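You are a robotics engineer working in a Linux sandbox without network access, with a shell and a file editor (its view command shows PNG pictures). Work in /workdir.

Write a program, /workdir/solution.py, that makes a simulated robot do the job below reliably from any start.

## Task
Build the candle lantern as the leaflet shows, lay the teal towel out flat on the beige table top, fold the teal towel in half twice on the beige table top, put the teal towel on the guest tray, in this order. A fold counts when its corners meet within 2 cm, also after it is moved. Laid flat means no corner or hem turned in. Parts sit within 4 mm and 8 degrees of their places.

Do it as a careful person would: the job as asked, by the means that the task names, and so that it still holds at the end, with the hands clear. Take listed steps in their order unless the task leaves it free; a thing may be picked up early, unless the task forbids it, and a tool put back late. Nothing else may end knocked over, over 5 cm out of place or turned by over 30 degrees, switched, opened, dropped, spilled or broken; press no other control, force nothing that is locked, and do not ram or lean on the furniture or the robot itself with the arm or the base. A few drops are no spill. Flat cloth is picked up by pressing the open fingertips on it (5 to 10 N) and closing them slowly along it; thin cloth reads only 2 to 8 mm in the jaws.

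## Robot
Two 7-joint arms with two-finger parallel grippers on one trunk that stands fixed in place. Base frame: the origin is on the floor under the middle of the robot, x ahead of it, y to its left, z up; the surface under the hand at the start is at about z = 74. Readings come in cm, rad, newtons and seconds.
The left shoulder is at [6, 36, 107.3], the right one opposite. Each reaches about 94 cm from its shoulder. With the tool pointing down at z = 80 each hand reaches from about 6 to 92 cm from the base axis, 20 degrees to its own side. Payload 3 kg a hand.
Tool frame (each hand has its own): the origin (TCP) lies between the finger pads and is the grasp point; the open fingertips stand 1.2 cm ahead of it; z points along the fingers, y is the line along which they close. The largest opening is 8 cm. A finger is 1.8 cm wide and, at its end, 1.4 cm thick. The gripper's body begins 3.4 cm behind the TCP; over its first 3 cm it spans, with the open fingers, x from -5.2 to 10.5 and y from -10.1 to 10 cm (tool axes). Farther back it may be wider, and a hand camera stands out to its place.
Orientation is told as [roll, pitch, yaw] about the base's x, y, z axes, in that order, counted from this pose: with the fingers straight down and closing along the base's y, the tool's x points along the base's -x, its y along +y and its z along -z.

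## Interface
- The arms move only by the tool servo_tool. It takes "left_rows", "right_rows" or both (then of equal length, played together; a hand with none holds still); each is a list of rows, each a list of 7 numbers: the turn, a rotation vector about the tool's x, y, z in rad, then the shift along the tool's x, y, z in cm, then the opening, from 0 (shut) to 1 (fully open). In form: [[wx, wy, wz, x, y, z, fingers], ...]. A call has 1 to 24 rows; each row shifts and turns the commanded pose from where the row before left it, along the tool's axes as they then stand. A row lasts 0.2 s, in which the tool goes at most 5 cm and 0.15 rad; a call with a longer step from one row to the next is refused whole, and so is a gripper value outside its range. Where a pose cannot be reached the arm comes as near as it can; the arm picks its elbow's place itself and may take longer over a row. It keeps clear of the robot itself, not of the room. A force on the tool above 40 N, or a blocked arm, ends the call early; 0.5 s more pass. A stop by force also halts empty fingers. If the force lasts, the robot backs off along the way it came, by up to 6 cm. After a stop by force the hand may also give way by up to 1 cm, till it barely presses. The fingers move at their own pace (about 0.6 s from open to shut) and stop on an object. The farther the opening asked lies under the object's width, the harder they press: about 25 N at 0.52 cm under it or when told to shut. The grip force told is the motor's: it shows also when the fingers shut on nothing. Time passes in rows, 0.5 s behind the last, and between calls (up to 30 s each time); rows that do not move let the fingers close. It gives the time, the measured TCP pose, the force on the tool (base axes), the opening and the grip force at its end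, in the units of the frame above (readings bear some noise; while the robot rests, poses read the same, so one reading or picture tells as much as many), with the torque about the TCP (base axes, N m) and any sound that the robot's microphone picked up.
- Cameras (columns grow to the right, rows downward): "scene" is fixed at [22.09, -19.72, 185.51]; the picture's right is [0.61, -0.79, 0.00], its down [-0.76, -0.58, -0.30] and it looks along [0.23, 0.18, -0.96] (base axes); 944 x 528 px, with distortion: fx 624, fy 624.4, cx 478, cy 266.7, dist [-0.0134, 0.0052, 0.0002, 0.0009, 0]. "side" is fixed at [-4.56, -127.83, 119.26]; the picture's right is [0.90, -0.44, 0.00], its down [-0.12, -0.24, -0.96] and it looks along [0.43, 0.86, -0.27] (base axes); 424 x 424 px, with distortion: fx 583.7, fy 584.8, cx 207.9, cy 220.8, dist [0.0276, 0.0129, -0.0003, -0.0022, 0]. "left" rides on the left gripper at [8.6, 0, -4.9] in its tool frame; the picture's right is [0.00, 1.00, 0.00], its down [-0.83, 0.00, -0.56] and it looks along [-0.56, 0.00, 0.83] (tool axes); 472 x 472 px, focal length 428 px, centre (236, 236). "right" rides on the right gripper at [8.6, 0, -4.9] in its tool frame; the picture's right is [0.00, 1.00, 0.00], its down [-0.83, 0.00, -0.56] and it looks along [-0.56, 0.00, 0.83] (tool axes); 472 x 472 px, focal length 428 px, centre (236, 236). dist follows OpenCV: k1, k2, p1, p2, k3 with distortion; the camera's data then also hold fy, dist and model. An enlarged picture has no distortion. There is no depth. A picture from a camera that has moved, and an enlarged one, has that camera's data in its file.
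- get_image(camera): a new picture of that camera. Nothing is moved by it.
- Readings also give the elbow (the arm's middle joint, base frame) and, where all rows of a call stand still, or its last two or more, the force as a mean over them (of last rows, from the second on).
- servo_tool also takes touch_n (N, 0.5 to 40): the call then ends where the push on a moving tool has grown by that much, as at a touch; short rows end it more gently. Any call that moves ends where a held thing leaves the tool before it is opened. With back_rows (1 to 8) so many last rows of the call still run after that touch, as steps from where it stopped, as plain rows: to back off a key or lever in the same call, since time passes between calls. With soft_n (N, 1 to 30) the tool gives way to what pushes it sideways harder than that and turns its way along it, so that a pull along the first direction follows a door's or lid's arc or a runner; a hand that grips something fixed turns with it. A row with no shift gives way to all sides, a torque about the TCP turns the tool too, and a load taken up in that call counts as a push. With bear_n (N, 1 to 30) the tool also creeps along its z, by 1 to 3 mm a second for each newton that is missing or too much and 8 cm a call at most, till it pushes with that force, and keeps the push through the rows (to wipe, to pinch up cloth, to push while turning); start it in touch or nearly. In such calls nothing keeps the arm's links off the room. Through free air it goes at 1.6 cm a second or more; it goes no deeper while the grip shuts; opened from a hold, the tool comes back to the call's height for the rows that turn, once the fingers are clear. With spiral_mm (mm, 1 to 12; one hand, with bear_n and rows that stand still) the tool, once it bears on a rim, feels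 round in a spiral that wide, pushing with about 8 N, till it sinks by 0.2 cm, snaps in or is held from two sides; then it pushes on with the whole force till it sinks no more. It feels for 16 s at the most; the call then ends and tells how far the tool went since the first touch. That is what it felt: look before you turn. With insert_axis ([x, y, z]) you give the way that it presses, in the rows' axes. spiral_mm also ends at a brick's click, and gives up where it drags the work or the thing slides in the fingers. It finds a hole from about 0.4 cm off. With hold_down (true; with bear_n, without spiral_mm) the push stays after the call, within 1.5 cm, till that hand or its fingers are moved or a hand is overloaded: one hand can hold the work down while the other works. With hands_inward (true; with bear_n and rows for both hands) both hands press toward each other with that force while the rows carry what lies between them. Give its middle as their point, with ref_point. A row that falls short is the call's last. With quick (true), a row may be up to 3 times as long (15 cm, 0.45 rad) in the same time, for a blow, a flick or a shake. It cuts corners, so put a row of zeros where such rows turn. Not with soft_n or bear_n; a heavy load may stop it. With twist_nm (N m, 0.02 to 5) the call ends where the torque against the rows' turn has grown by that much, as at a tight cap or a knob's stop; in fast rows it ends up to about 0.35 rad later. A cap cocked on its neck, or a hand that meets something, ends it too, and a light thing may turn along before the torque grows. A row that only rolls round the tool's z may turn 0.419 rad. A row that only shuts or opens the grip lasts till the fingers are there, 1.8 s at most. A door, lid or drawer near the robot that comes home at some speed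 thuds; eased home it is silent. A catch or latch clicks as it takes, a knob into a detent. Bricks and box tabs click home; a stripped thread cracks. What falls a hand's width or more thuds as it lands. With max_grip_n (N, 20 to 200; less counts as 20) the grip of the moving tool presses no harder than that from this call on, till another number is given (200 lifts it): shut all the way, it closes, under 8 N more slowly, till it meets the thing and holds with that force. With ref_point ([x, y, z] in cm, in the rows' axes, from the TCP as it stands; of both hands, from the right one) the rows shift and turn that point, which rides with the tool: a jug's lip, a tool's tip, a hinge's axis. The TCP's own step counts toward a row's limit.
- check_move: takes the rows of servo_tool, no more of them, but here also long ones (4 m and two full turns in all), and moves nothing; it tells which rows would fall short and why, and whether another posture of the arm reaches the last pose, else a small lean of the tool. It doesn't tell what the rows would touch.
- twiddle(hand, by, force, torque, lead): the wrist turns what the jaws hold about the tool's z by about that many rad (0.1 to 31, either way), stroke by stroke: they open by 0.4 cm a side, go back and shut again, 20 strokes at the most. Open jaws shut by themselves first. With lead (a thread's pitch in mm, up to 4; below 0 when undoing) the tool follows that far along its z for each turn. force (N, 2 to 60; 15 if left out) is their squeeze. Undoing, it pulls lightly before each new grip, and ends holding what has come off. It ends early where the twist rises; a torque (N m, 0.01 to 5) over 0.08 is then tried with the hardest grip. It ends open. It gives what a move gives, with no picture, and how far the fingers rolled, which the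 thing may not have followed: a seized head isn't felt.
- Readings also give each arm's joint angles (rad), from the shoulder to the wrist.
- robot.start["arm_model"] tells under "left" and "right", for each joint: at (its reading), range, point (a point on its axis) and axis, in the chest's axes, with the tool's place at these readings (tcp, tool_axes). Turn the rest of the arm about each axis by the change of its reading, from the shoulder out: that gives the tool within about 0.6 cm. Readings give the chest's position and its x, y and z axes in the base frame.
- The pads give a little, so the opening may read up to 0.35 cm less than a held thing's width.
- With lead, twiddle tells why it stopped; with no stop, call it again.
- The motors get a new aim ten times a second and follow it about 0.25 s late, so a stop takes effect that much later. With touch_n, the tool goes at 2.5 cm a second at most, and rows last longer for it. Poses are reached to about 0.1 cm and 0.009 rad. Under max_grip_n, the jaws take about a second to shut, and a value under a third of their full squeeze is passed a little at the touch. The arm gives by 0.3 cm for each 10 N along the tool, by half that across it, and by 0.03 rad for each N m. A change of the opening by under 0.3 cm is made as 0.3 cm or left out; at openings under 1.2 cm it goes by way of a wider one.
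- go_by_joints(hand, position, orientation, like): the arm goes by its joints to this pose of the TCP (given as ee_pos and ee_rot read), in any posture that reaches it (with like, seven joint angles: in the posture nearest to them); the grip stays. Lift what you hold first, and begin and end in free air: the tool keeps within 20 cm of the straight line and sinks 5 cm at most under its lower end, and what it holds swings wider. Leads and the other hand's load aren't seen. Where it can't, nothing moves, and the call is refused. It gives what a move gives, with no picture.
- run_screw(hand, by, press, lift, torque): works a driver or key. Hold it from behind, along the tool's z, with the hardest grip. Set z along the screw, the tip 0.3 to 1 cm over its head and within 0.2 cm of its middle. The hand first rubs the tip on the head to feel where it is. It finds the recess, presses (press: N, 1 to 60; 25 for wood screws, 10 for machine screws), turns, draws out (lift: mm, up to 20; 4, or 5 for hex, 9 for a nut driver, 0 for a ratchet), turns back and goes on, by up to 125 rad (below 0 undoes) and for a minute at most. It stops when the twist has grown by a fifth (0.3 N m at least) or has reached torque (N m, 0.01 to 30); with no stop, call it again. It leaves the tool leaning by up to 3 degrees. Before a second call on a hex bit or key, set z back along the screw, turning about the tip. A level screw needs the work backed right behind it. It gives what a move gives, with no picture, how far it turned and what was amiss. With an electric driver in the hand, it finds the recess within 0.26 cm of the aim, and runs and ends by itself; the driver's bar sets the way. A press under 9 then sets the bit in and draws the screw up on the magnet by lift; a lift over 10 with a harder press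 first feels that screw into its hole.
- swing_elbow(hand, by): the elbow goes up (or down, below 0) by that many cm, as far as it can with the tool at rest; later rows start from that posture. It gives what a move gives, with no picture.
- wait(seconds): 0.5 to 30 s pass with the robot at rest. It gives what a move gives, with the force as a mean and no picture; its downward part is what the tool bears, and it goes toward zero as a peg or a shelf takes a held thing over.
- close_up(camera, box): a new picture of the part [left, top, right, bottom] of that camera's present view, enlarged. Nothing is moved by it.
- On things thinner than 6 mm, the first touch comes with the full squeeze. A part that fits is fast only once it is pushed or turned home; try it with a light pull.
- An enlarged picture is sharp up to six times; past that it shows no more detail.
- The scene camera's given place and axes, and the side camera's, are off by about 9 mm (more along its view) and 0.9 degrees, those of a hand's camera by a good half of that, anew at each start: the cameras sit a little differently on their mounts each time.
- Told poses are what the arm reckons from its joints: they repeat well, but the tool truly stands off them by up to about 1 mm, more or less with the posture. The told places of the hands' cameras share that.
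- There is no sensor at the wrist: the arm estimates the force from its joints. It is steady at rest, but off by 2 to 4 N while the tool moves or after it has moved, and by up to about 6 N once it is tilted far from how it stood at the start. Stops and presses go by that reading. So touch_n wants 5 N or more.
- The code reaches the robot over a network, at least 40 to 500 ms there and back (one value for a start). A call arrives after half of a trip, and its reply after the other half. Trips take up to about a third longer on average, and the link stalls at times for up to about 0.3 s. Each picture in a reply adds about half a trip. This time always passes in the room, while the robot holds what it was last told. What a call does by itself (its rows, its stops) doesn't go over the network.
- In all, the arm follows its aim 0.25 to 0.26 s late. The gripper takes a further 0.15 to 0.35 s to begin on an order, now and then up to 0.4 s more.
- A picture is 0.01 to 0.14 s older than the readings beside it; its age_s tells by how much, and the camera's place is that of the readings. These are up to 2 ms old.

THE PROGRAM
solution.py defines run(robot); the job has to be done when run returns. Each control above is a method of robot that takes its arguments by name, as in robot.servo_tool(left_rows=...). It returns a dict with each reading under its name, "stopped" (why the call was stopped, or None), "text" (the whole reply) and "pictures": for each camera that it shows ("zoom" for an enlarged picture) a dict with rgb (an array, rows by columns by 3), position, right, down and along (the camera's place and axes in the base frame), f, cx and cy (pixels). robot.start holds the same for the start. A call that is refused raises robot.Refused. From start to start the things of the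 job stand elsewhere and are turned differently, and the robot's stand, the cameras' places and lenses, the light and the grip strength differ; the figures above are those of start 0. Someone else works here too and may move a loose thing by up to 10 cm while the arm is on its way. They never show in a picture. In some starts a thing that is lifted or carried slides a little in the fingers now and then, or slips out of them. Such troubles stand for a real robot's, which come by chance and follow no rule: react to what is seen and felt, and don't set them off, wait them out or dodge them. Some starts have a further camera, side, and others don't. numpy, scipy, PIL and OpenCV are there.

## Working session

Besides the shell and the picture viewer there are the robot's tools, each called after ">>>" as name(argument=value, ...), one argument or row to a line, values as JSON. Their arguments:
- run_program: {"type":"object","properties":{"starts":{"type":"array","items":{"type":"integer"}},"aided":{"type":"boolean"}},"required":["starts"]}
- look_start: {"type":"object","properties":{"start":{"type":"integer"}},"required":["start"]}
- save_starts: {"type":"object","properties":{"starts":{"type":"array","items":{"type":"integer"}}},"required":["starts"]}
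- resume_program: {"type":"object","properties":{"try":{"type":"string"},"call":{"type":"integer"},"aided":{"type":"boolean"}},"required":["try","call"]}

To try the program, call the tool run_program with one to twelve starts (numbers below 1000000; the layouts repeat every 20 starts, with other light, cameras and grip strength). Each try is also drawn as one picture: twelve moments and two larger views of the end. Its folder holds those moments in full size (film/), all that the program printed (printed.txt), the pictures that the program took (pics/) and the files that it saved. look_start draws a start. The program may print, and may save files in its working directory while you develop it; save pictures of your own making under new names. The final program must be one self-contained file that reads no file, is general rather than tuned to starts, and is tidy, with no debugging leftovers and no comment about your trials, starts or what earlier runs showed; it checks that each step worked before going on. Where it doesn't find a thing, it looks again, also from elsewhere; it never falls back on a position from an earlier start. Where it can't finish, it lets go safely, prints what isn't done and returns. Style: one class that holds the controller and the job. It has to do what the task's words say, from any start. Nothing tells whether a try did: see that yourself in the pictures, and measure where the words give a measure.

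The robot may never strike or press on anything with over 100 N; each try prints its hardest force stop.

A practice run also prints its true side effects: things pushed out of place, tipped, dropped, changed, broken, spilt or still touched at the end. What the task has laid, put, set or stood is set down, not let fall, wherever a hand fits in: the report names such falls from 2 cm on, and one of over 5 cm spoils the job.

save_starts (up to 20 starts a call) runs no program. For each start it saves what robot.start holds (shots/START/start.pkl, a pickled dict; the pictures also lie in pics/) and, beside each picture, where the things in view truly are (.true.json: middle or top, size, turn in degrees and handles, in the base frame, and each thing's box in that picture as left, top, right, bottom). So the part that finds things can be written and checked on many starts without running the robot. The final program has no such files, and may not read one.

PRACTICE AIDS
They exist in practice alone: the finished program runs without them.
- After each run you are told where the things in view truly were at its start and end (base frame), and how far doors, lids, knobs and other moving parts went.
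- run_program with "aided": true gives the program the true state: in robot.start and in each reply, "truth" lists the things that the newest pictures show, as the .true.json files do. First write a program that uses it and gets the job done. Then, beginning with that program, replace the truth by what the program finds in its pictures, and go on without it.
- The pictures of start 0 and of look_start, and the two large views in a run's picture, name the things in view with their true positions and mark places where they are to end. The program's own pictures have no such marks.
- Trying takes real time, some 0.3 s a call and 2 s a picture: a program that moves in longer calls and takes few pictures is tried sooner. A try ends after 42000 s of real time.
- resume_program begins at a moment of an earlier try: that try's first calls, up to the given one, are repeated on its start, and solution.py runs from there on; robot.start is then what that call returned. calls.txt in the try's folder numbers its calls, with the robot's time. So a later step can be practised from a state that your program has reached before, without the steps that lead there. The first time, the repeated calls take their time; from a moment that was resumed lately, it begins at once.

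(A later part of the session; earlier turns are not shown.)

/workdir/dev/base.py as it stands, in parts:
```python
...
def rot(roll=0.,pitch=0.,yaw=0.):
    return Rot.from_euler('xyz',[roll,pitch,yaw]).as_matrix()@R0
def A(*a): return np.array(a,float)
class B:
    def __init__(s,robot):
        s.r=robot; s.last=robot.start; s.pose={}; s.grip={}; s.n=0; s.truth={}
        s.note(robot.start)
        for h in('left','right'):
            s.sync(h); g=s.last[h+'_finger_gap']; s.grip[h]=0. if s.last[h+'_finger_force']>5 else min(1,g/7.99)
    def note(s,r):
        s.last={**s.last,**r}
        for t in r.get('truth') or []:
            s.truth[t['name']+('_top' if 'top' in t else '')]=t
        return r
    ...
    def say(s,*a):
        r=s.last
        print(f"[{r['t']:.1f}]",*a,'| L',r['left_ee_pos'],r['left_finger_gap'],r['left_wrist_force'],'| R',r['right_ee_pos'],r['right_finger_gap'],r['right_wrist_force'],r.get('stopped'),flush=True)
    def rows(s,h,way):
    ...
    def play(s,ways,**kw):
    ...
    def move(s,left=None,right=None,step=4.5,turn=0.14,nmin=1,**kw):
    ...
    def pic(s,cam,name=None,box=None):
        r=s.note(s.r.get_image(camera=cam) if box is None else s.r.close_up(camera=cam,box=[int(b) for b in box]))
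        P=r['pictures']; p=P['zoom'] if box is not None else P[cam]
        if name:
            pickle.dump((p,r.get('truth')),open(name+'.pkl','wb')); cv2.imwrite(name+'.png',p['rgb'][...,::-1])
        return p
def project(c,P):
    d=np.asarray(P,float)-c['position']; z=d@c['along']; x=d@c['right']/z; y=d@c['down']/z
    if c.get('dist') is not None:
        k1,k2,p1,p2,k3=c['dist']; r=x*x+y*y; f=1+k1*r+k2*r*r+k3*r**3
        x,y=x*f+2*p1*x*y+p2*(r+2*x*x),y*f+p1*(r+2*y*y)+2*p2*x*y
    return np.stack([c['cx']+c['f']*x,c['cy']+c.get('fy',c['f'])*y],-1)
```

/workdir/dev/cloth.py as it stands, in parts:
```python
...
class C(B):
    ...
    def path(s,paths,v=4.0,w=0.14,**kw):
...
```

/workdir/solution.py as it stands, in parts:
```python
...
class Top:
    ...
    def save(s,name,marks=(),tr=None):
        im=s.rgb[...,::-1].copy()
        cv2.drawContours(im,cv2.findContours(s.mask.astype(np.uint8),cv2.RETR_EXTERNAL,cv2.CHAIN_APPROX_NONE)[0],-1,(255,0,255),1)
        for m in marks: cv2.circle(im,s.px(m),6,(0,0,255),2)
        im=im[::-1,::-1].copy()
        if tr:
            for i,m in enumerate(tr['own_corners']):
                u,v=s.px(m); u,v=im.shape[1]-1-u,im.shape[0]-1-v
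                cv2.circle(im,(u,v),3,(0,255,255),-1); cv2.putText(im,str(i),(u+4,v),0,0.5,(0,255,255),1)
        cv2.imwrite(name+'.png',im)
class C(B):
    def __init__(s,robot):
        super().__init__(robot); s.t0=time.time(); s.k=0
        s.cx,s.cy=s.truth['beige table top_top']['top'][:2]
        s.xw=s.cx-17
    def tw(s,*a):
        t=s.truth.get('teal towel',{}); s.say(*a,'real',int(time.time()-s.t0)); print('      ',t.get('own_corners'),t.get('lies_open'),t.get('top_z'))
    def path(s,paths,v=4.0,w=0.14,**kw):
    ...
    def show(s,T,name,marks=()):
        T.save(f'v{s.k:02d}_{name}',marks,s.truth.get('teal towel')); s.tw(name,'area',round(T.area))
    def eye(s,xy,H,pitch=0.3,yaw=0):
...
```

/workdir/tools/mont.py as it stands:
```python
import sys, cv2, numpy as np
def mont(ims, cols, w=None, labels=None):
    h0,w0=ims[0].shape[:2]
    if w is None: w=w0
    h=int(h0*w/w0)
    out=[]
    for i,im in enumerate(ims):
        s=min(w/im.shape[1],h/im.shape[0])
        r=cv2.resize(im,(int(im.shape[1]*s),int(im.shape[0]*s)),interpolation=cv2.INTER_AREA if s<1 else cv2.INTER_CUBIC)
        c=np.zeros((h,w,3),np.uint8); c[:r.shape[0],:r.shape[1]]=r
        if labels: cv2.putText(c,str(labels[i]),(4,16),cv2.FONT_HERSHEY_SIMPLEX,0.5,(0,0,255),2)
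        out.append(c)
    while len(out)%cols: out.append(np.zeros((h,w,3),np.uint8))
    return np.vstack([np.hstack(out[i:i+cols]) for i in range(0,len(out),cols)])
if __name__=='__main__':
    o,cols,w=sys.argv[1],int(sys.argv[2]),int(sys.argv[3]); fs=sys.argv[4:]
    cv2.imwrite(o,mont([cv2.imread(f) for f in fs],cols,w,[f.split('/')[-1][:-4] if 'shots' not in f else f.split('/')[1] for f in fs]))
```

View /workdir/v/a.png

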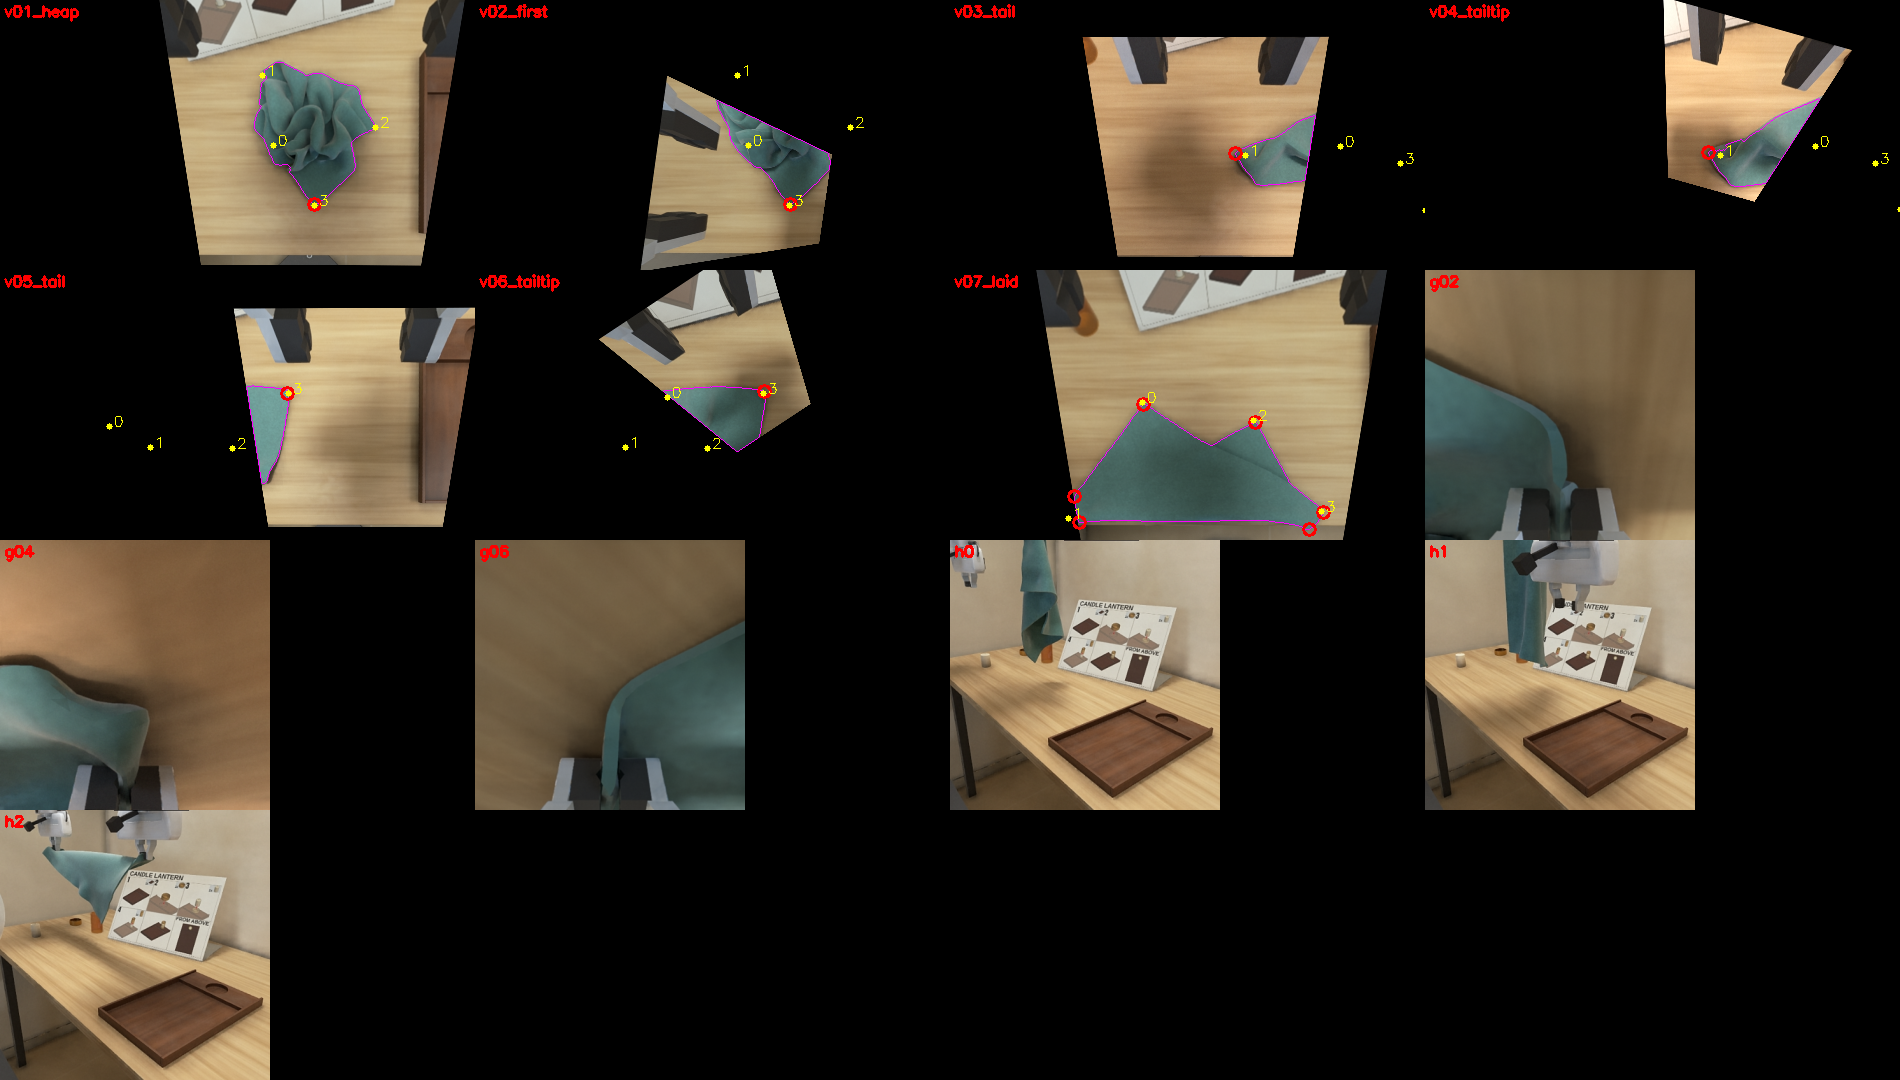

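```bash
cd /workdir; d=runs/005_start4; cat $d/calls.txt | tail -22 | tr '\n' ';'; python3 tools/mont.py v/a.png 4 400 $d/g02.png $d/g04.png $d/g06.png runs/005_start1/g02.png $d/v02*.png $d/v04*png $d/v06*png runs/005_start1/v02*png
```

```text
13 21.4 s servo_tool;14 21.5 s get_image;15 22.9 s servo_tool;16 25.1 s servo_tool;17 25.1 s get_image;18 28.7 s servo_tool;19 30.7 s servo_tool;20 30.7 s get_image;21 34.1 s servo_tool;22 34.1 s get_image;23 36.1 s servo_tool;24 36.2 s get_image;25 37.6 s servo_tool;26 41.1 s servo_tool;27 41.2 s get_image;28 44.2 s servo_tool;29 47.1 s servo_tool;30 47.1 s get_image;31 52.6 s servo_tool;32 54.5 s servo_tool;33 57.9 s servo_tool;34 57.9 s get_image;
```

View /workdir/v/a.png

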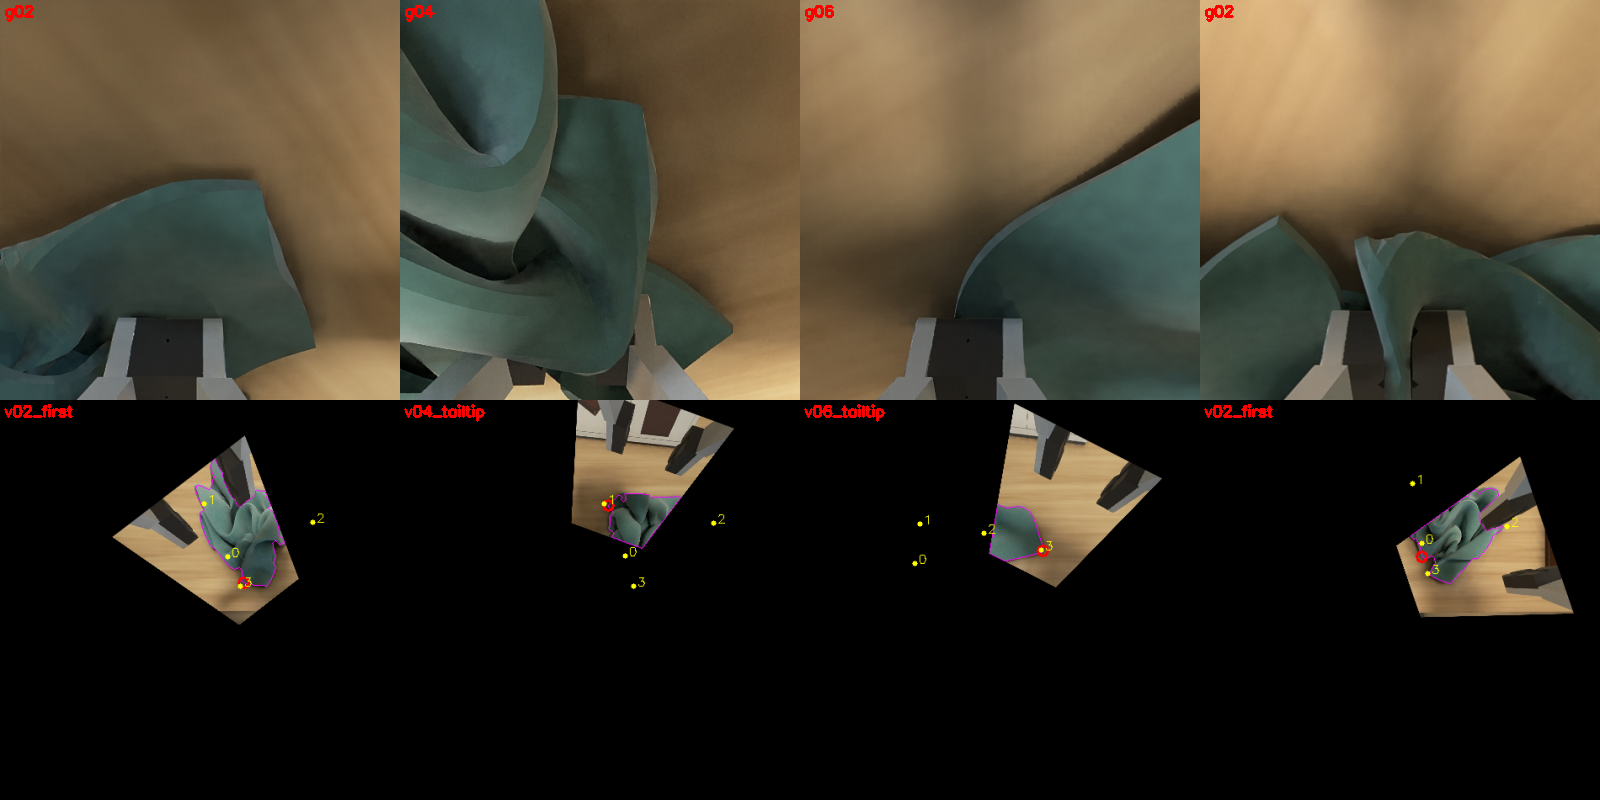

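```bash
cd /workdir
python3 - <<'E'
import pickle,numpy as np,cv2,sys,json
sys.path.insert(0,'dev')
from base import *
ims=[]
for f,ctr,z,half in (('tray',(63.9,-48.5),76.0,6),('parts',(47.4,36.3),76.2,4),('cup',(47.4,36.3),76.2,4)):
    c,_=pickle.load(open(f'runs/002_start0/{f}.pkl','rb'))
    g=np.linspace(half,-half,601)
    X,Y=np.meshgrid(ctr[0]+g,ctr[1]+g,indexing='ij')
    uv=project(c,np.stack([X,Y,np.full_like(X,z)],-1)).astype(np.float32)
    im=cv2.remap(c['rgb'][...,::-1],uv[...,0],uv[...,1],cv2.INTER_CUBIC).copy()
    for k in range(-half,half+1):
        p=int(300+k*300/half); cv2.line(im,(p,296),(p,304),(0,255,0),1); cv2.line(im,(296,p),(304,p),(0,255,0),1)
    ims.append(im)
cv2.imwrite('v/a.png',np.hstack(ims))
E
```

```text
(no output)
```

View /workdir/v/a.png

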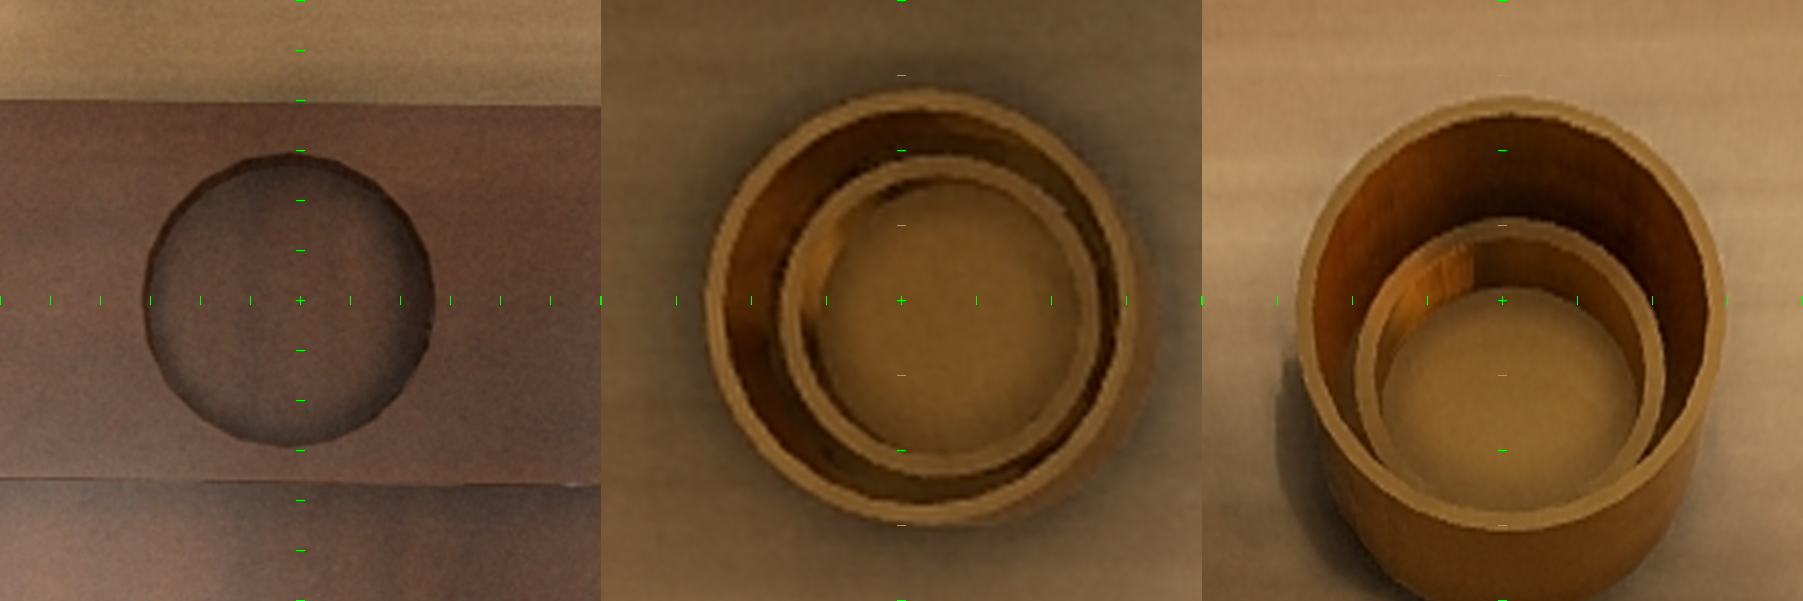

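```bash
cd /workdir
cat > dev/cloth.py <<'E'
from scipy import ndimage
TZ=74.0
def unit(v): v=np.asarray(v,float); return v/(np.linalg.norm(v)+1e-12)
def other(h): return 'left' if h=='right' else 'right'
def sgn(h): return 1 if h=='left' else -1
def perp(d): return A(-d[1],d[0])
def Rz(a): return Rot.from_rotvec([0,0,a]).as_matrix()
def teal(rgb):
    f=cv2.GaussianBlur(rgb.astype(np.float32),(0,0),0.8)
    r,g,b=f[...,0],f[...,1],f[...,2]
    return ((g-r)/(g+r+20)>0.0)&((b-r)/(b+r+20)>-0.06)&((g+b-2*r)/(g+b+2*r+30)>0.03)
def wrist(h,p,R):
    S=A(6,36*sgn(h),107.3); z=R[:,2]; q=p-20.7*z; v=q-S; u=unit(v-(v@z)*z)
    return np.linalg.norm(q-8.8*u-S)
RES=0.2
class Top:
    def __init__(s,c,x0,x1,y0,y1,z=TZ+0.4,gap=8):
        s.o=A(x0,y0); X,Y=np.meshgrid(np.arange(x0,x1,RES),np.arange(y0,y1,RES),indexing='ij')
        uv=project(c,np.stack([X,Y,np.full_like(X,z)],-1)).astype(np.float32)
        s.rgb=cv2.remap(c['rgb'],uv[...,0],uv[...,1],cv2.INTER_LINEAR)
        ok=np.ones(c['rgb'].shape[:2],np.float32); w=int(gap*19-25)
        ok[360:,:236-w]=0; ok[360:,236+w:]=0
        s.seen=cv2.remap(ok,uv[...,0],uv[...,1],cv2.INTER_LINEAR)>0.99
        m=(cv2.remap(teal(c['rgb']).astype(np.float32),uv[...,0],uv[...,1],cv2.INTER_LINEAR)>0.5)&s.seen
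        m=ndimage.binary_opening(m,iterations=1); m=ndimage.binary_fill_holes(ndimage.binary_closing(m,iterations=2))
        l,n=ndimage.label(m)
        s.mask=l==1+np.argmax(np.bincount(l.ravel())[1:]) if n else m
        s.pts=np.argwhere(s.mask)*RES+s.o; s.area=len(s.pts)*RES*RES
    def px(s,p): q=(np.asarray(p)[:2]-s.o)/RES; return int(round(q[1])),int(round(q[0]))
    def corners(s,r=2.4):
        k=int(r/RES); yy,xx=np.mgrid[-k:k+1,-k:k+1]; K=(xx*xx+yy*yy<=k*k).astype(np.float32)
        f=cv2.filter2D((s.mask|~s.seen).astype(np.float32),-1,K/K.sum(),borderType=cv2.BORDER_REPLICATE)
        cs=cv2.findContours(s.mask.astype(np.uint8),cv2.RETR_EXTERNAL,cv2.CHAIN_APPROX_NONE)[0]
        if not cs: return []
        c=max(cs,key=len)[:,0,::-1]
        v=f[c[:,0],c[:,1]]; out=[]
        for i in np.argsort(v):
            if v[i]>0.44: break
            p=c[i]*RES+s.o
            if all(np.linalg.norm(p-q[0])>2.5 for q in out):
                out.append((p,unit(s.pts[np.linalg.norm(s.pts-p,axis=1)<4.5].mean(0)-p),float(v[i]*360)))
        return out
    def save(s,name,marks=(),tr=None):
        im=s.rgb[...,::-1].copy()
        cv2.drawContours(im,cv2.findContours(s.mask.astype(np.uint8),cv2.RETR_EXTERNAL,cv2.CHAIN_APPROX_NONE)[0],-1,(255,0,255),1)
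        for m in marks: cv2.circle(im,s.px(m),6,(0,0,255),2)
        im=im[::-1,::-1].copy()
        if tr:
            for i,m in enumerate(tr['own_corners']):
                u,v=s.px(m); u,v=im.shape[1]-1-u,im.shape[0]-1-v
                cv2.circle(im,(u,v),2,(0,255,255),-1); cv2.putText(im,str(i),(u+4,v),0,0.5,(0,255,255),1)
        cv2.imwrite(name+'.png',im)
class Miss(Exception): pass
class C(B):
    def __init__(s,robot):
        super().__init__(robot); s.t0=time.time(); s.k=0
        if 'beige table top_top' not in s.truth or 'leaflet' not in s.truth or 'guest tray' not in s.truth: s.pic('scene'); s.pic('left'); s.pic('right')
        s.cx,s.cy=s.truth['beige table top_top']['top'][:2]
        s.xw=s.cx-17; s.x0=max(s.cx-33,31); s.ym=max(0,s.cy+6)+(5 if s.cx>75 else 0)
        s.side='side' if 'side' in robot.start.get('pictures',{}) else 'scene'
    def tw(s,*a):
        t=s.truth.get('teal towel',{}); s.say(*a,'real',int(time.time()-s.t0)); print('      ',t.get('own_corners'),t.get('lies_open'),t.get('top_z'))
    def path(s,paths,v=4.6,w=0.14,**kw):
        hs=list(paths); cur={h:(*s.pose[h],s.grip[h]) for h in hs}; K=[cur]
        for i in range(max(len(paths[h]) for h in hs)):
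            nx={}
            for h in hs:
                t=(list(paths[h][i]) if i<len(paths[h]) else [])+[None]*3
                nx[h]=tuple(cur[h][j] if t[j] is None else t[j] for j in range(3))
            K.append(nx); cur=nx
        L=[max(max(np.linalg.norm(b[h][0]-a[h][0])/v,Rot.from_matrix(a[h][1].T@b[h][1]).magnitude()/w,1e-3) for h in hs) for a,b in zip(K,K[1:])]
        S=np.r_[0,np.cumsum(L)]; n=math.ceil(S[-1]+1.0)
        wt=np.ones(n); wt[0]=wt[-1]=0.5; u=np.cumsum(wt)/wt.sum()*S[-1]
        W={h:[] for h in hs}
        for x in u:
            i=min(np.searchsorted(S,x-1e-9)-1,len(L)-1); i=max(i,0); f=(x-S[i])/L[i]
            for h in hs:
                p,R,_=K[i][h]; q,Q,g=K[i+1][h]
                W[h].append((p+(q-p)*f,R@Rot.from_rotvec(Rot.from_matrix(R.T@Q).as_rotvec()*f).as_matrix(),g))
        r=s.play(W,**kw)
        for h in hs:
            e=np.linalg.norm(K[-1][h][0]-r[h+'_ee_pos'])
            if e>1 and 'touch_n' not in kw: print('SHORT',h,e,K[-1][h][0],r[h+'_ee_pos'],r[h+'_joint angles'],r['stopped'],r['text'].split('\n')[-1])
        return r
    def shot(s,h,name):
        c=s.pic(h); s.k+=1
        pickle.dump((c,s.last.get('truth'),{k:v for k,v in s.last.items() if k not in('pictures','truth')}),open(f'p{s.k:02d}_{name}.pkl','wb'))
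        return c
    def top(s,h,name):
        return Top(s.shot(h,name),s.cx-40,s.cx+14,s.cy-48,s.cy+56,gap=s.last[h+'_finger_gap'])
    def show(s,T,name,marks=()):
        T.save(f'v{s.k:02d}_{name}',marks,s.truth.get('teal towel')); s.tw(name,'area',round(T.area))
    def eye(s,xy,H,pitch=0.3,yaw=0):
        R=rot(0,pitch,yaw); ax=R@A(-0.561,0,0.828)
        cam=A(*xy,TZ)-ax*H/(-ax[2]); return cam-R@A(8.6,0,-4.9),R
    def park(s,h): return (A(max(s.xw-6,42),sgn(h)*32,110),rot(),1)
    def yaw_for(s,d,near=0.):
        y=math.atan2(d[1],d[0])-math.pi/2-near
        return (y+math.pi/2)%math.pi-math.pi/2+near
    def fit(s,h,p,R):
        best=None
        for a in (0,0.1,-0.1,0.2,-0.2,0.3,0.4,0.5):
            Q=R@Rot.from_rotvec([0,a,0]).as_matrix(); w=wrist(h,p,Q); bad=max(0,23-w,w-70.5)
            if best is None or bad<best[0]-0.05: best=(bad,Q)
        return best[1]
    def pinch(s,G,gap=3.0,force=7):
        s.path({h:[(A(*xy,TZ+6),R,gap/8),(A(*xy,TZ+2.3),)] for h,(xy,R) in G.items()},v=3)
        t=s.last['t']
        r=s.play({h:[(*s.pose[h],g) for g in [gap/8]+list(np.linspace(gap/8,0,7)[1:])+[0]] for h in G},bear_n=force)
        for h in G: s.grip[h]=0
        s.say('pinched',round(s.last['t']-t,1))
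        for h in G: s.pic(h,f'g{s.k:02d}{h[0]}')
        s.path({h:[(s.pose[h][0]+A(0,0,2.5),)] for h in G},v=1.5)
        s.say('lifted')
        return [h for h in G if s.last[h+'_finger_gap']<0.15]
    def take(s,h,t,d,mode,name):
        for k in range(3):
            y=s.yaw_for(d if mode else perp(d))
            s.path({h:[(A(*(t+2*d),TZ+16),rot(0,0,y),1)]})
            T=s.top(h,name); cs=[c for c in T.corners() if np.linalg.norm(c[0]-t)<4]
            if cs: t,d,_=min(cs,key=lambda c:np.linalg.norm(c[0]-t)+c[2]/30)
            s.show(T,name,[t])
            y=s.yaw_for(d if mode else perp(d),y); xy=t+(3.2+k*0.7)*d
            if not s.pinch({h:(xy,s.fit(h,A(*xy,76),rot(0,0,y)))}): return d
            mode=not mode
        raise Miss()
    def let_go(s,hs,gap=4,up=8):
        s.play({h:[(*s.pose[h],gap/8*k/3) for k in(1,2,3,3)] for h in hs})
        s.path({h:[(s.pose[h][0]+A(0,0,up),)] for h in hs},v=3)
    def survey(s,name,h='right'):
        s.path({other(h):[s.park(other(h))],h:[(*s.eye((s.x0+14,s.ym),58,0.4),1)]})
        T=s.top(h,name); cs=T.corners(); s.show(T,name,[c[0] for c in cs]); return T,cs
    def stretch(s,lim):
        for k in range(3):
            D=np.linalg.norm(s.pose['left'][0]-s.pose['right'][0]); e=(lim-D)/2
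            if e<0.2: break
            r=s.move(left=(s.pose['left'][0]+A(0,e,0),),right=(s.pose['right'][0]-A(0,e,0),),step=0.5,touch_n=5)
            f=(r['right_wrist_force'][1]-r['left_wrist_force'][1])/2
            s.say('stretch',round(r['left_ee_pos'][1]-r['right_ee_pos'][1],1),f)
            if f>2: break
        return s.pose['left'][0][1]-s.pose['right'][0][1]
    def lay(s,D,ym,H,xe,RR):
        Y={k:ym+sgn(k)*D/2 for k in RR}
        s.path({k:[(A(xe+H,Y[k],TZ+H+3),),(A(xe+H*0.55,Y[k],TZ+H*0.5),),(A(xe+3,Y[k],TZ+4.5),s.fit(k,A(xe,Y[k],TZ+3),RR[k])),(A(xe,Y[k],TZ+2.4),)] for k in Y},v=3)
        s.tw('laid'); s.let_go(Y)
    def diagonal(s,mode):
        T,cs=s.survey('heap'); cs=[c for c in cs if c[0][0]<s.cx-8] or cs
        t,d,_=cs[0]; h='right' if t[1]<8 else 'left'
        if h=='left': s.path({'right':[s.park('right')]})
        s.take(h,t,d,mode,'first'); xw=max(s.xw,46)
        for it in range(4):
            o=other(h); sg=sgn(h); Rh=rot(0,-0.9,0)
            P={h:[(s.pose[h][0]+A(0,0,6),),(A(xw,4-sg*8,TZ+58),Rh)]}
            if it:
                P={h:[(A(xw,4-sg*8,TZ+58),Rh)],o:[(A(xw,4-sg*20,TZ+22),rot())]}
                s.path(P); s.path({o:[(s.pose[o][0]+A(0,-sg*3,2),None,0.6),s.park(o)]})
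            else: s.path(P); s.note(s.r.wait(seconds=0.5))
            s.path({h:[(A(xw,4+sg*6,TZ+40),rot(0,-0.6,0)),(A(xw,4+sg*27,TZ+22),rot())],o:[(None,),(*s.eye((xw,4-sg*6),40),1)]})
            T=s.top(o,'tail'); cs=T.corners()
            if not cs: raise Miss()
            t,d,_=max(cs,key=lambda c:-sg*c[0][1]); s.show(T,'tail',[t])
            d=s.take(o,t,d,mode,'tailtip')
            D=np.linalg.norm(s.pose[h][0]-s.pose[o][0]); ym=s.ym+3
            dy=math.atan2(sg,0)-math.atan2(d[1],d[0]); dy=(dy+math.pi)%(2*math.pi)-math.pi
            RR={h:rot(),o:rot(0,0,np.clip(Rot.from_matrix(s.pose[o][1]@R0).as_rotvec()[2]+dy,-1.6,1.6))}
            s.path({k:[(A(xw+6,ym+sgn(k)*D/2,TZ+33),RR[k])] for k in RR})
            D=s.stretch(54); s.pic(s.side,f'h{s.k:02d}'); s.tw('taut',D)
            if D>45: break
            h=o
        s.lay(D-1.5,ym,24,s.x0+1.5,RR)
        return {k:A(s.x0+1.5,ym+sgn(k)*(D/2+1.5)) for k in RR}
    def pair(s,G,mode):
        e=unit(G['left'][0]-G['right'][0]); Q={}
        for h,(t,d) in G.items():
            c=[perp(d),d,perp(e)][mode]; xy=t+3.2*d
            Q[h]=(xy,s.fit(h,A(*xy,76),rot(0,0,s.yaw_for(c,0.3*sgn(h)))))
        s.path({h:[(A(*Q[h][0],TZ+22),Q[h][1],0.5)] for h in Q})
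        bad=s.pinch(Q)
        for k in range(2):
            if bad: bad=s.pinch({h:(Q[h][0]+0.8*(k+1)*G[h][1],Q[h][1]) for h in bad})
        if bad: raise Miss()
        a=math.pi/2-math.atan2(e[1],e[0]); D=min(np.linalg.norm(Q['left'][0]-Q['right'][0]),38)
        RR={h:rot(0,0,Rot.from_matrix(Q[h][1]@R0).as_euler('xyz')[2]+a) for h in Q}
        s.path({h:[(s.pose[h][0]+A(0,0,12),),(A(s.x0+22,s.ym+sgn(h)*D/2,TZ+36),RR[h])] for h in Q})
        D=s.stretch(45); s.pic(s.side,f'h{s.k:02d}'); s.tw('edge',D)
        s.lay(D-1.0,s.ym,28,s.x0+2,RR)
    def flatten(s,mode,mode2):
        E=s.diagonal(mode); T,cs=s.survey('M')
        E={k:min(cs,key=lambda c:np.linalg.norm(c[0]-E[k])+c[2]/30) for k in E}
        best=None
        for c in cs:
            for k in E:
                a,b=np.linalg.norm(c[0]-E[k][0]),np.linalg.norm(c[0]-E[other(k)][0])
                sc=abs(a-44)+abs(b-29)*0.7+abs(c[2]-100)/10
                if best is None or sc<best[0]: best=(sc,{k:E[k][:2],other(k):c[:2]})
        print('pair',best); s.pair(best[1],mode2)
        return s.survey('flat')
E
cat > dev/lant.py <<'E'
PARTS={'brass candle cup':(2.9,2.2,2.3),'votive candle':(1.85,5.4,4.2),'amber glass chimney':(2.6,8.5,6.8)}
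class L(C):
    def xy(s,n): return A(*s.truth[n]['centre'][:2])
    def clear(s,h,xy,yaw,n):
        R=rot(0,0,yaw); worst=9
        for m,(r,H,_) in PARTS.items():
            if m==n or TZ+H<TZ+PARTS[n][2]+2.6: continue
            x,y=R[:2,:2].T@(s.xy(m)-xy)
            for x0,x1,w in((-5.2,4,10.2),(0,11,3.5)):
                worst=min(worst,math.hypot(max(x0-x,0,x-x1),max(abs(y)-w,0))-r)
        return worst
    def yaw(s,h,xy,n):
        return max(np.arange(-1.6,1.61,0.2),key=lambda a:min(s.clear(h,xy,a,n),2)-0.3*abs(a))
    def pick(s,h,n):
        r,H,gz=PARTS[n]
        for k in range(3):
            xy=s.xy(n); R=rot(0,0,s.yaw(h,xy,n))
            s.path({h:[(A(*s.pose[h][0][:2],max(s.pose[h][0][2],TZ+20)),),(A(*xy,TZ+H+11),R,1)]}); s.shot(h,'hover_'+n.split()[-1])
            if np.linalg.norm(xy-s.xy(n))>0.3: print('MOVED',n,xy,s.xy(n)); continue
            s.path({h:[(A(*xy,TZ+gz),)]},v=3)
            s.play({h:[(*s.pose[h],0)]}); s.say('grip',n); s.shot(h,'grip_'+n.split()[-1]); return
    def lantern(s):
        s.path({'left':[(*s.eye((s.cx-13,min(s.cy+36,34)),48,0.3),1)],'right':[(*s.eye((s.cx-10,s.cy-30),48,0.3),1)]})
        s.shot('left','parts'); s.shot('right','tray'); s.pic('scene','scene')
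        pocket=lambda:A(*s.truth['guest tray']['centre'][:2])+13.5*A(math.cos(math.radians(s.truth['guest tray']['yaw']+90)),math.sin(math.radians(s.truth['guest tray']['yaw']+90)))
        for pitch,yaw,H in((0.45,0,20),(0,-1.2,16),(0,0,14),(0,1.2,16)):
            p,R=s.eye(pocket(),H+2,pitch,yaw); s.path({'right':[(p,R,1)]}); s.shot('right','pocket')
        s.path({'right':[s.park('right')]})
        for n,(r,H,gz) in PARTS.items():
            tag=n.split()[-1]
            if wrist('right',A(*s.xy(n),TZ+12),rot())>66:
                s.pick('left',n)
                tw=A(*s.truth['teal towel']['centre'][:2]); best=None
                for x in np.arange(s.cx-29,s.cx-10,2.):
                    for y in np.arange(-10,40,2.):
                        q=A(x,y); c=min([np.linalg.norm(q-tw)-18]+[np.linalg.norm(q-s.xy(m))-9 for m in PARTS if m!=n]+[67-wrist('right',A(x,y,TZ+12),rot()),wrist('left',A(x,y,TZ+3),rot())-23])
                        if best is None or c>best[0]: best=(c,q)
                q=best[1]; print('relay',best); R=rot(0,0,s.yaw('left',q,n)); z=TZ+gz+10
                s.path({'left':[(A(*s.pose['left'][0][:2],z),),(A(*q,z),R)]}); s.shot('left','held_'+tag); s.say('carried',s.truth[n])
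                s.path({'left':[(A(*q,TZ+gz+0.8),)]},v=3)
                s.path({'left':[(A(*q,TZ+gz-0.5),)]},v=0.3,touch_n=5); s.say('down')
                s.play({'left':[(*s.pose['left'],1)]}); s.path({'left':[(A(*q,TZ+22),),s.park('left')]}); s.shot('left','left_'+tag)
            else: s.path({'left':[s.park('left')]})
            s.pick('right',n); z=TZ+gz+11; q=pocket() if 'cup' in n else s.xy('brass candle cup')
            s.path({'right':[(A(*s.pose['right'][0][:2],z),),(A(s.cx-14,s.cy-20,z+1),rot()),(A(q[0]+2,q[1],z+4),)]}); s.shot('right','held_'+tag); s.say('carried',s.truth[n])
            q=pocket() if 'cup' in n else s.xy('brass candle cup')
            top={'cup':2.2,'candle':3.5,'chimney':7}[tag]
            s.path({'right':[(A(*q,TZ+gz+top+2),),(A(*q,TZ+gz+top),)]},v=2); s.shot('right','over_'+tag)
            s.path({'right':[(A(*q,TZ+gz+0.2),)]},v=0.4,touch_n=6); s.say('seated',n,'dz',round(s.last['right_ee_pos'][2]-TZ-gz,2))
            if s.last['right_ee_pos'][2]-TZ-gz>1.35:
                r=s.play({'right':[(*s.pose['right'],0)]*2},bear_n=8,spiral_mm=4); print(r['text'].split('\n')[-1]); s.say('spiral','dz',round(s.last['right_ee_pos'][2]-TZ-gz,2))
            s.play({'right':[(*s.pose['right'],1)]}); s.path({'right':[(A(*q,TZ+H+13),)]},v=3); s.shot('right','done_'+tag); print(s.truth[n],pocket())
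            s.path({'right':[(A(q[0]-8,q[1]+4,TZ+26),)]})
        s.tw('lantern')
    def corners_true(s): return np.array(s.truth['teal towel']['own_corners'])[:,:2]
    def fold1(s,v):
        K=s.corners_true(); o=np.argsort(K[:,0]); near,far=K[o[:2]],K[o[2:]]; near=near[np.argsort(near[:,1])]; far=far[np.argsort(far[:,1])]
        G={};Tg={}
        for i,h in enumerate(('right','left')):
            u=unit(far[i]-near[i]); w=unit(near[1-i]-near[i])
            a,b,c,tilt,gap=[(3.0,2.0,u,0,3),(1.6,2.0,u,0.1,4),(1.6,3.0,w,0,3),(2.3,2.0,u,0,2)][v]
            R=rot(0,0,s.yaw_for(c,(1.57 if v!=2 else 0)*sgn(h)))
            R=Rot.from_rotvec(-tilt*A(*perp(u),0)).as_matrix()@R
            xy=near[i]+a*u+b*w; G[h]=(xy,s.fit(h,A(*xy,76),R)); Tg[h]=far[i]-(a-1.2)*u+b*w
        s.path({h:[(A(*G[h][0],TZ+22),G[h][1],0.5)] for h in G})
        bad=s.pinch(G,gap)
        if bad: bad=s.pinch({h:(G[h][0]+0.7*u,G[h][1]) for h in bad},gap)
        if bad: raise Miss()
        P={}
        for h in G:
            a,b=G[h][0],Tg[h]; R=rot(0,0,Rot.from_matrix(G[h][1]@R0).as_euler('xyz')[2])
            if v!=2: R=Rot.from_rotvec(A(0,-0.2,0)).as_matrix()@R
            P[h]=[(A(*(a+(b-a)*f),TZ+1.2+z),R if f>0.4 else None) for f,z in((0.15,7),(0.5,12),(0.85,7),(1,3),(1,1.4))]
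        s.path(P,v=2.5); s.pic(s.side,f'h{s.k:02d}f'); s.pic('left',f'f{s.k:02d}'); s.tw('fold1 held')
        s.let_go(G); return s.survey('fold1')
    def fold2(s,v):
        K=s.corners_true(); o=np.argsort(K[:,1]); a,b=K[o[2:]].mean(0),K[o[:2]].mean(0); u=unit(b-a); w=perp(u)*np.sign(-perp(u)[0])
        off,tilt,gap,side=[(3.6,0,4,6.5),(2.0,0.15,5,6.5),(4.5,0,6,6.5)][v]
        xy=a+off*u+side*w; tg=b-(off-1.5)*u+side*w; R0_=rot(0,0,s.yaw_for(u)); R=Rot.from_rotvec(-tilt*A(*perp(u),0)).as_matrix()@R0_
        s.path({'right':[s.park('right')],'left':[(A(*xy,TZ+22),R,0.6)]})
        if s.pinch({'left':(xy,R)},gap,9): raise Miss()
        s.path({'left':[(A(*(xy+(tg-xy)*f),TZ+1.2+z),R0_) for f,z in((0.15,10),(0.5,17),(0.85,10),(1,4.5),(1,2.4))]},v=3); s.pic(s.side,f'h{s.k:02d}f'); s.pic('left',f'f{s.k:02d}'); s.tw('fold2 held')
        s.let_go(['left'],gap+1); return s.survey('fold2')
    def carry(s,T,v):
        (c0,c1),(w,l),ang=cv2.minAreaRect(T.pts.astype(np.float32)); c=A(c0,c1); u=A(math.cos(math.radians(ang)),math.sin(math.radians(ang)))
        if w>l: w,l=l,w
        else: u=perp(u)
        u*=np.sign(u[1]); print('packet',c,w,l,u)
        end,off,gap=[(-1,4.5,6),(1,4.5,6),(0,0,8)][v]
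        xy=c+end*u*(l/2-off); R=rot(0,0,s.yaw_for(u))
        s.path({'right':[(A(*xy,TZ+22),R,1)]})
        s.path({'right':[(A(*xy,TZ+6),R,gap/8),(A(*xy,TZ+3.6),)]},v=3)
        s.play({'right':[(*s.pose['right'],g) for g in [gap/8]+list(np.linspace(gap/8,0,9)[1:])+[0]]},bear_n=10); s.grip['right']=0; s.say('pinched'); s.pic('right',f'g{s.k:02d}r')
        bay=A(*s.truth['guest tray_top']['top'][:2]); R=Rz(math.pi/2*(1 if end<=0 else -1))@rot()
        if end==0:
            s.path({'right':[(A(*xy,TZ+20),),(A(*bay,TZ+20),R)]},v=3); s.pic(s.side,f'h{s.k:02d}f')
            s.path({'right':[(A(*bay,TZ+4),)]},v=2)
        else:
            e=bay+A(-(l/2-off)-1,0)
            s.path({'right':[(A(*(xy-end*u*5),TZ+12),),(A(*(xy-end*u*8),TZ+26),),(A(bay[0]+4,bay[1],TZ+26),R)]},v=3); s.pic(s.side,f'h{s.k:02d}f')
            s.path({'right':[(A(bay[0]+8,bay[1],TZ+21),),(A(*e,TZ+8)+A(4,0,0),),(A(*e,TZ+4),s.fit('right',A(*e,TZ+4),R))]},v=2)
        s.let_go(['right'],gap)
        s.path({'right':[(*s.eye(bay,40,0.4),1)]}); T=s.top('right','tray'); s.show(T,'tray')
E
python3 - <<'E'
import pickle
V={}
for k,i in enumerate([0,1,2,3,4,5,7,9,12,13,16,18]):
    s=pickle.load(open(f'/workdir/shots/{i}/start.pkl','rb')); V[s['left_ee_pos'][0]]=(i,k%2,k%3,k%4,k//4,(k+k//3)%3)
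open('/workdir/dev/e4.py','w').write(f'''V={V}
def run(robot):
    b=L(robot); v=V[robot.start['left_ee_pos'][0]]; print('variant',v)
    b.lantern()
    try:
        T,cs=b.flatten(v[1],v[2])
        if b.truth['teal towel']['lies_open']<0.9:
            K=np.array(b.truth['teal towel']['own_corners'])[:,:2]
            i=max(range(4),key=lambda i:np.linalg.norm(K[i]-K[(i+1)%4])-0.1*(K[i]+K[(i+1)%4])[0]); P=sorted([K[i],K[(i+1)%4]],key=lambda p:p[1])
            b.pair({{h:(p,unit(T.pts[np.linalg.norm(T.pts-p,axis=1)<5].mean(0)-p)) for h,p in zip(('right','left'),P)}},v[2]); b.survey('flat')
        if b.truth['teal towel']['lies_open']<0.85: return
        b.fold1(v[3]); T,cs=b.fold2(v[4]); b.carry(T,v[5])
    except Miss: print('MISS')
''')
print(V)
E
cat dev/base.py dev/cloth.py dev/lant.py dev/e4.py > solution.py
cat > tools/mock.py <<'E'
# crude kinematic stand-in to catch crashes before a real run
import pickle,json,glob,sys,runpy,os,numpy as np,cv2
from scipy.spatial.transform import Rotation as Rot
R0=np.diag([-1.,1.,-1.])
class Refused(Exception): pass
class M:
    Refused=Refused
    def __init__(s,i):
        s.start=pickle.load(open(f'/workdir/shots/{i}/start.pkl','rb'))
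        s.truth=[t for f in glob.glob(f'/workdir/shots/{i}/pics/*.true.json') for t in json.load(open(f))['things']]
        s.start['truth']=s.truth; s.r={k:v for k,v in s.start.items() if k not in('pictures',)}
        t=[t for t in s.truth if t['name']=='teal towel'][0]; c=t['centre']; s.c=c
        t['own_corners']=[[c[0]+a*15,c[1]+b*22,74.3] for a,b in((-1,-1),(-1,1),(1,1),(1,-1))]; t['lies_open']=0.88
    def servo_tool(s,**k):
        for h in('left','right'):
            p=np.array(s.r[h+'_ee_pos']); R=Rot.from_euler('xyz',s.r[h+'_ee_rot']).as_matrix()@R0
            for w in k.get(h+'_rows') or []:
                assert np.linalg.norm(w[:3])<=0.15 and np.linalg.norm(w[3:6])<=5 and 0<=w[6]<=1,w
                p=p+R@w[3:6]; R=R@Rot.from_rotvec(w[:3]).as_matrix(); s.r[h+'_finger_gap']=max(0.6,w[6]*8)
            s.r[h+'_ee_pos']=[round(float(x),2) for x in p]; s.r[h+'_ee_rot']=list(Rot.from_matrix(R@R0).as_euler('xyz'))
        s.r['t']+=0.5+0.2*len(k.get('left_rows') or k.get('right_rows')); return dict(s.r)
    def wait(s,seconds): return dict(s.r)
    def get_image(s,camera):
        c=dict(s.start['pictures'][camera])
        if camera in('left','right'):
            p=np.array(s.r[camera+'_ee_pos']); R=Rot.from_euler('xyz',s.r[camera+'_ee_rot']).as_matrix()@R0
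            c.update(position=p+R@[8.6,0,-4.9],right=R@[0,1,0],down=R@[-.828,0,-.561],along=R@[-.561,0,.828])
            im=np.full((472,472,3),(200,160,100),np.uint8); d=np.array([[s.c[0]+a*8,s.c[1]+b*10,74.3] for a,b in((-1,-1),(-1,1),(1,1),(1,-1))])-c['position']
            cv2.fillPoly(im,[np.int32(236+428*np.c_[d@c['right'],d@c['down']]/np.maximum(d@c['along'],1)[:,None])],(70,120,115)); c['rgb']=im
        return {'pictures':{camera:c},'truth':s.truth,'stopped':None,'text':''}
os.makedirs('/tmp/mock',exist_ok=True); os.chdir('/tmp/mock')
runpy.run_path('/workdir/solution.py')['run'](M(int(sys.argv[1])))
E
python3 tools/mock.py 1 | cut -c1-110 | tail -5; python3 tools/mock.py 13 | tail -2 | cut -c1-110
```

```text
{61.33: (0, 0, 0, 0, 0, 0), 64.05: (1, 1, 1, 1, 0, 1), 62.8: (2, 0, 2, 2, 0, 2), 56.39: (3, 1, 0, 3, 0, 1), 51.23: (4, 0, 1, 0, 1, 2), 55.45: (5, 1, 2, 1, 1, 0), 61.77: (7, 0, 0, 2, 1, 2), 50.57: (9, 1, 1, 3, 1, 0), 63.5: (12, 0, 2, 0, 2, 1), 52.71: (13, 1, 0, 1, 2, 0), 53.52: (16, 0, 1, 2, 2, 1), 56.28: (18, 1, 2, 3, 2, 2)}
       [[45.3, -1.7, 74.3], [59.5, 0.4, 74.8], [49.1, -21.9, 74.3], [38.0, -3.1, 75.2]] 0.29 79.8
[190.1] laid real 0 | L [33.0, 22.0, 76.4] 0.6 [0.0, 0.0, 0.0] | R [33.0, -22.0, 76.4] 0.6 [0.0, 0.0, 0.0] Non
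       [[45.3, -1.7, 74.3], [59.5, 0.4, 74.8], [49.1, -21.9, 74.3], [38.0, -3.1, 75.2]] 0.29 79.8
[196.8] flat area 326 real 0 | L [42.0, 32.0, 110.0] 8.0 [0.0, 0.0, 0.0] | R [39.53, 0.0, 124.14] 8.0 [0.0, 0.
       [[45.3, -1.7, 74.3], [59.5, 0.4, 74.8], [49.1, -21.9, 74.3], [38.0, -3.1, 75.2]] 0.29 79.8
[208.6] flat area 305 real 0 | L [55.4, 31.99, 110.0] 8.0 [0.0, 0.0, 0.0] | R [53.93, 12.01, 124.14] 8.0 [0.0,
       [[69.1, 3.1, 74.3], [79.7, 10.4, 75.8], [79.8, -11.1, 74.3], [61.0, -4.3, 77.3]] 0.29 79.8
```

```bash
cd /workdir; python3 - <<'E'
s=open('dev/e4.py').read()
s=s.replace("def run(robot):","def job(robot):")
s+='''def run(robot):
    import io,sys,traceback
    out=sys.stdout; sys.stdout=open('log.txt','w')
    try: job(robot)
    except Exception: traceback.print_exc(file=sys.stdout)
    sys.stdout.close(); sys.stdout=out
'''
open('dev/e4.py','w').write(s)
E
cat dev/base.py dev/cloth.py dev/lant.py dev/e4.py > solution.py; python3 tools/mock.py 1; tail -3 /tmp/mock/log.txt | cut -c1-100
```

```text
       [[45.3, -1.7, 74.3], [59.5, 0.4, 74.8], [49.1, -21.9, 74.3], [38.0, -3.1, 75.2]] 0.29 79.8
[196.8] flat area 326 real 0 | L [42.0, 32.0, 110.0] 8.0 [0.0, 0.0, 0.0] | R [39.53, 0.0, 124.14] 8.
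       [[45.3, -1.7, 74.3], [59.5, 0.4, 74.8], [49.1, -21.9, 74.3], [38.0, -3.1, 75.2]] 0.29 79.8
```

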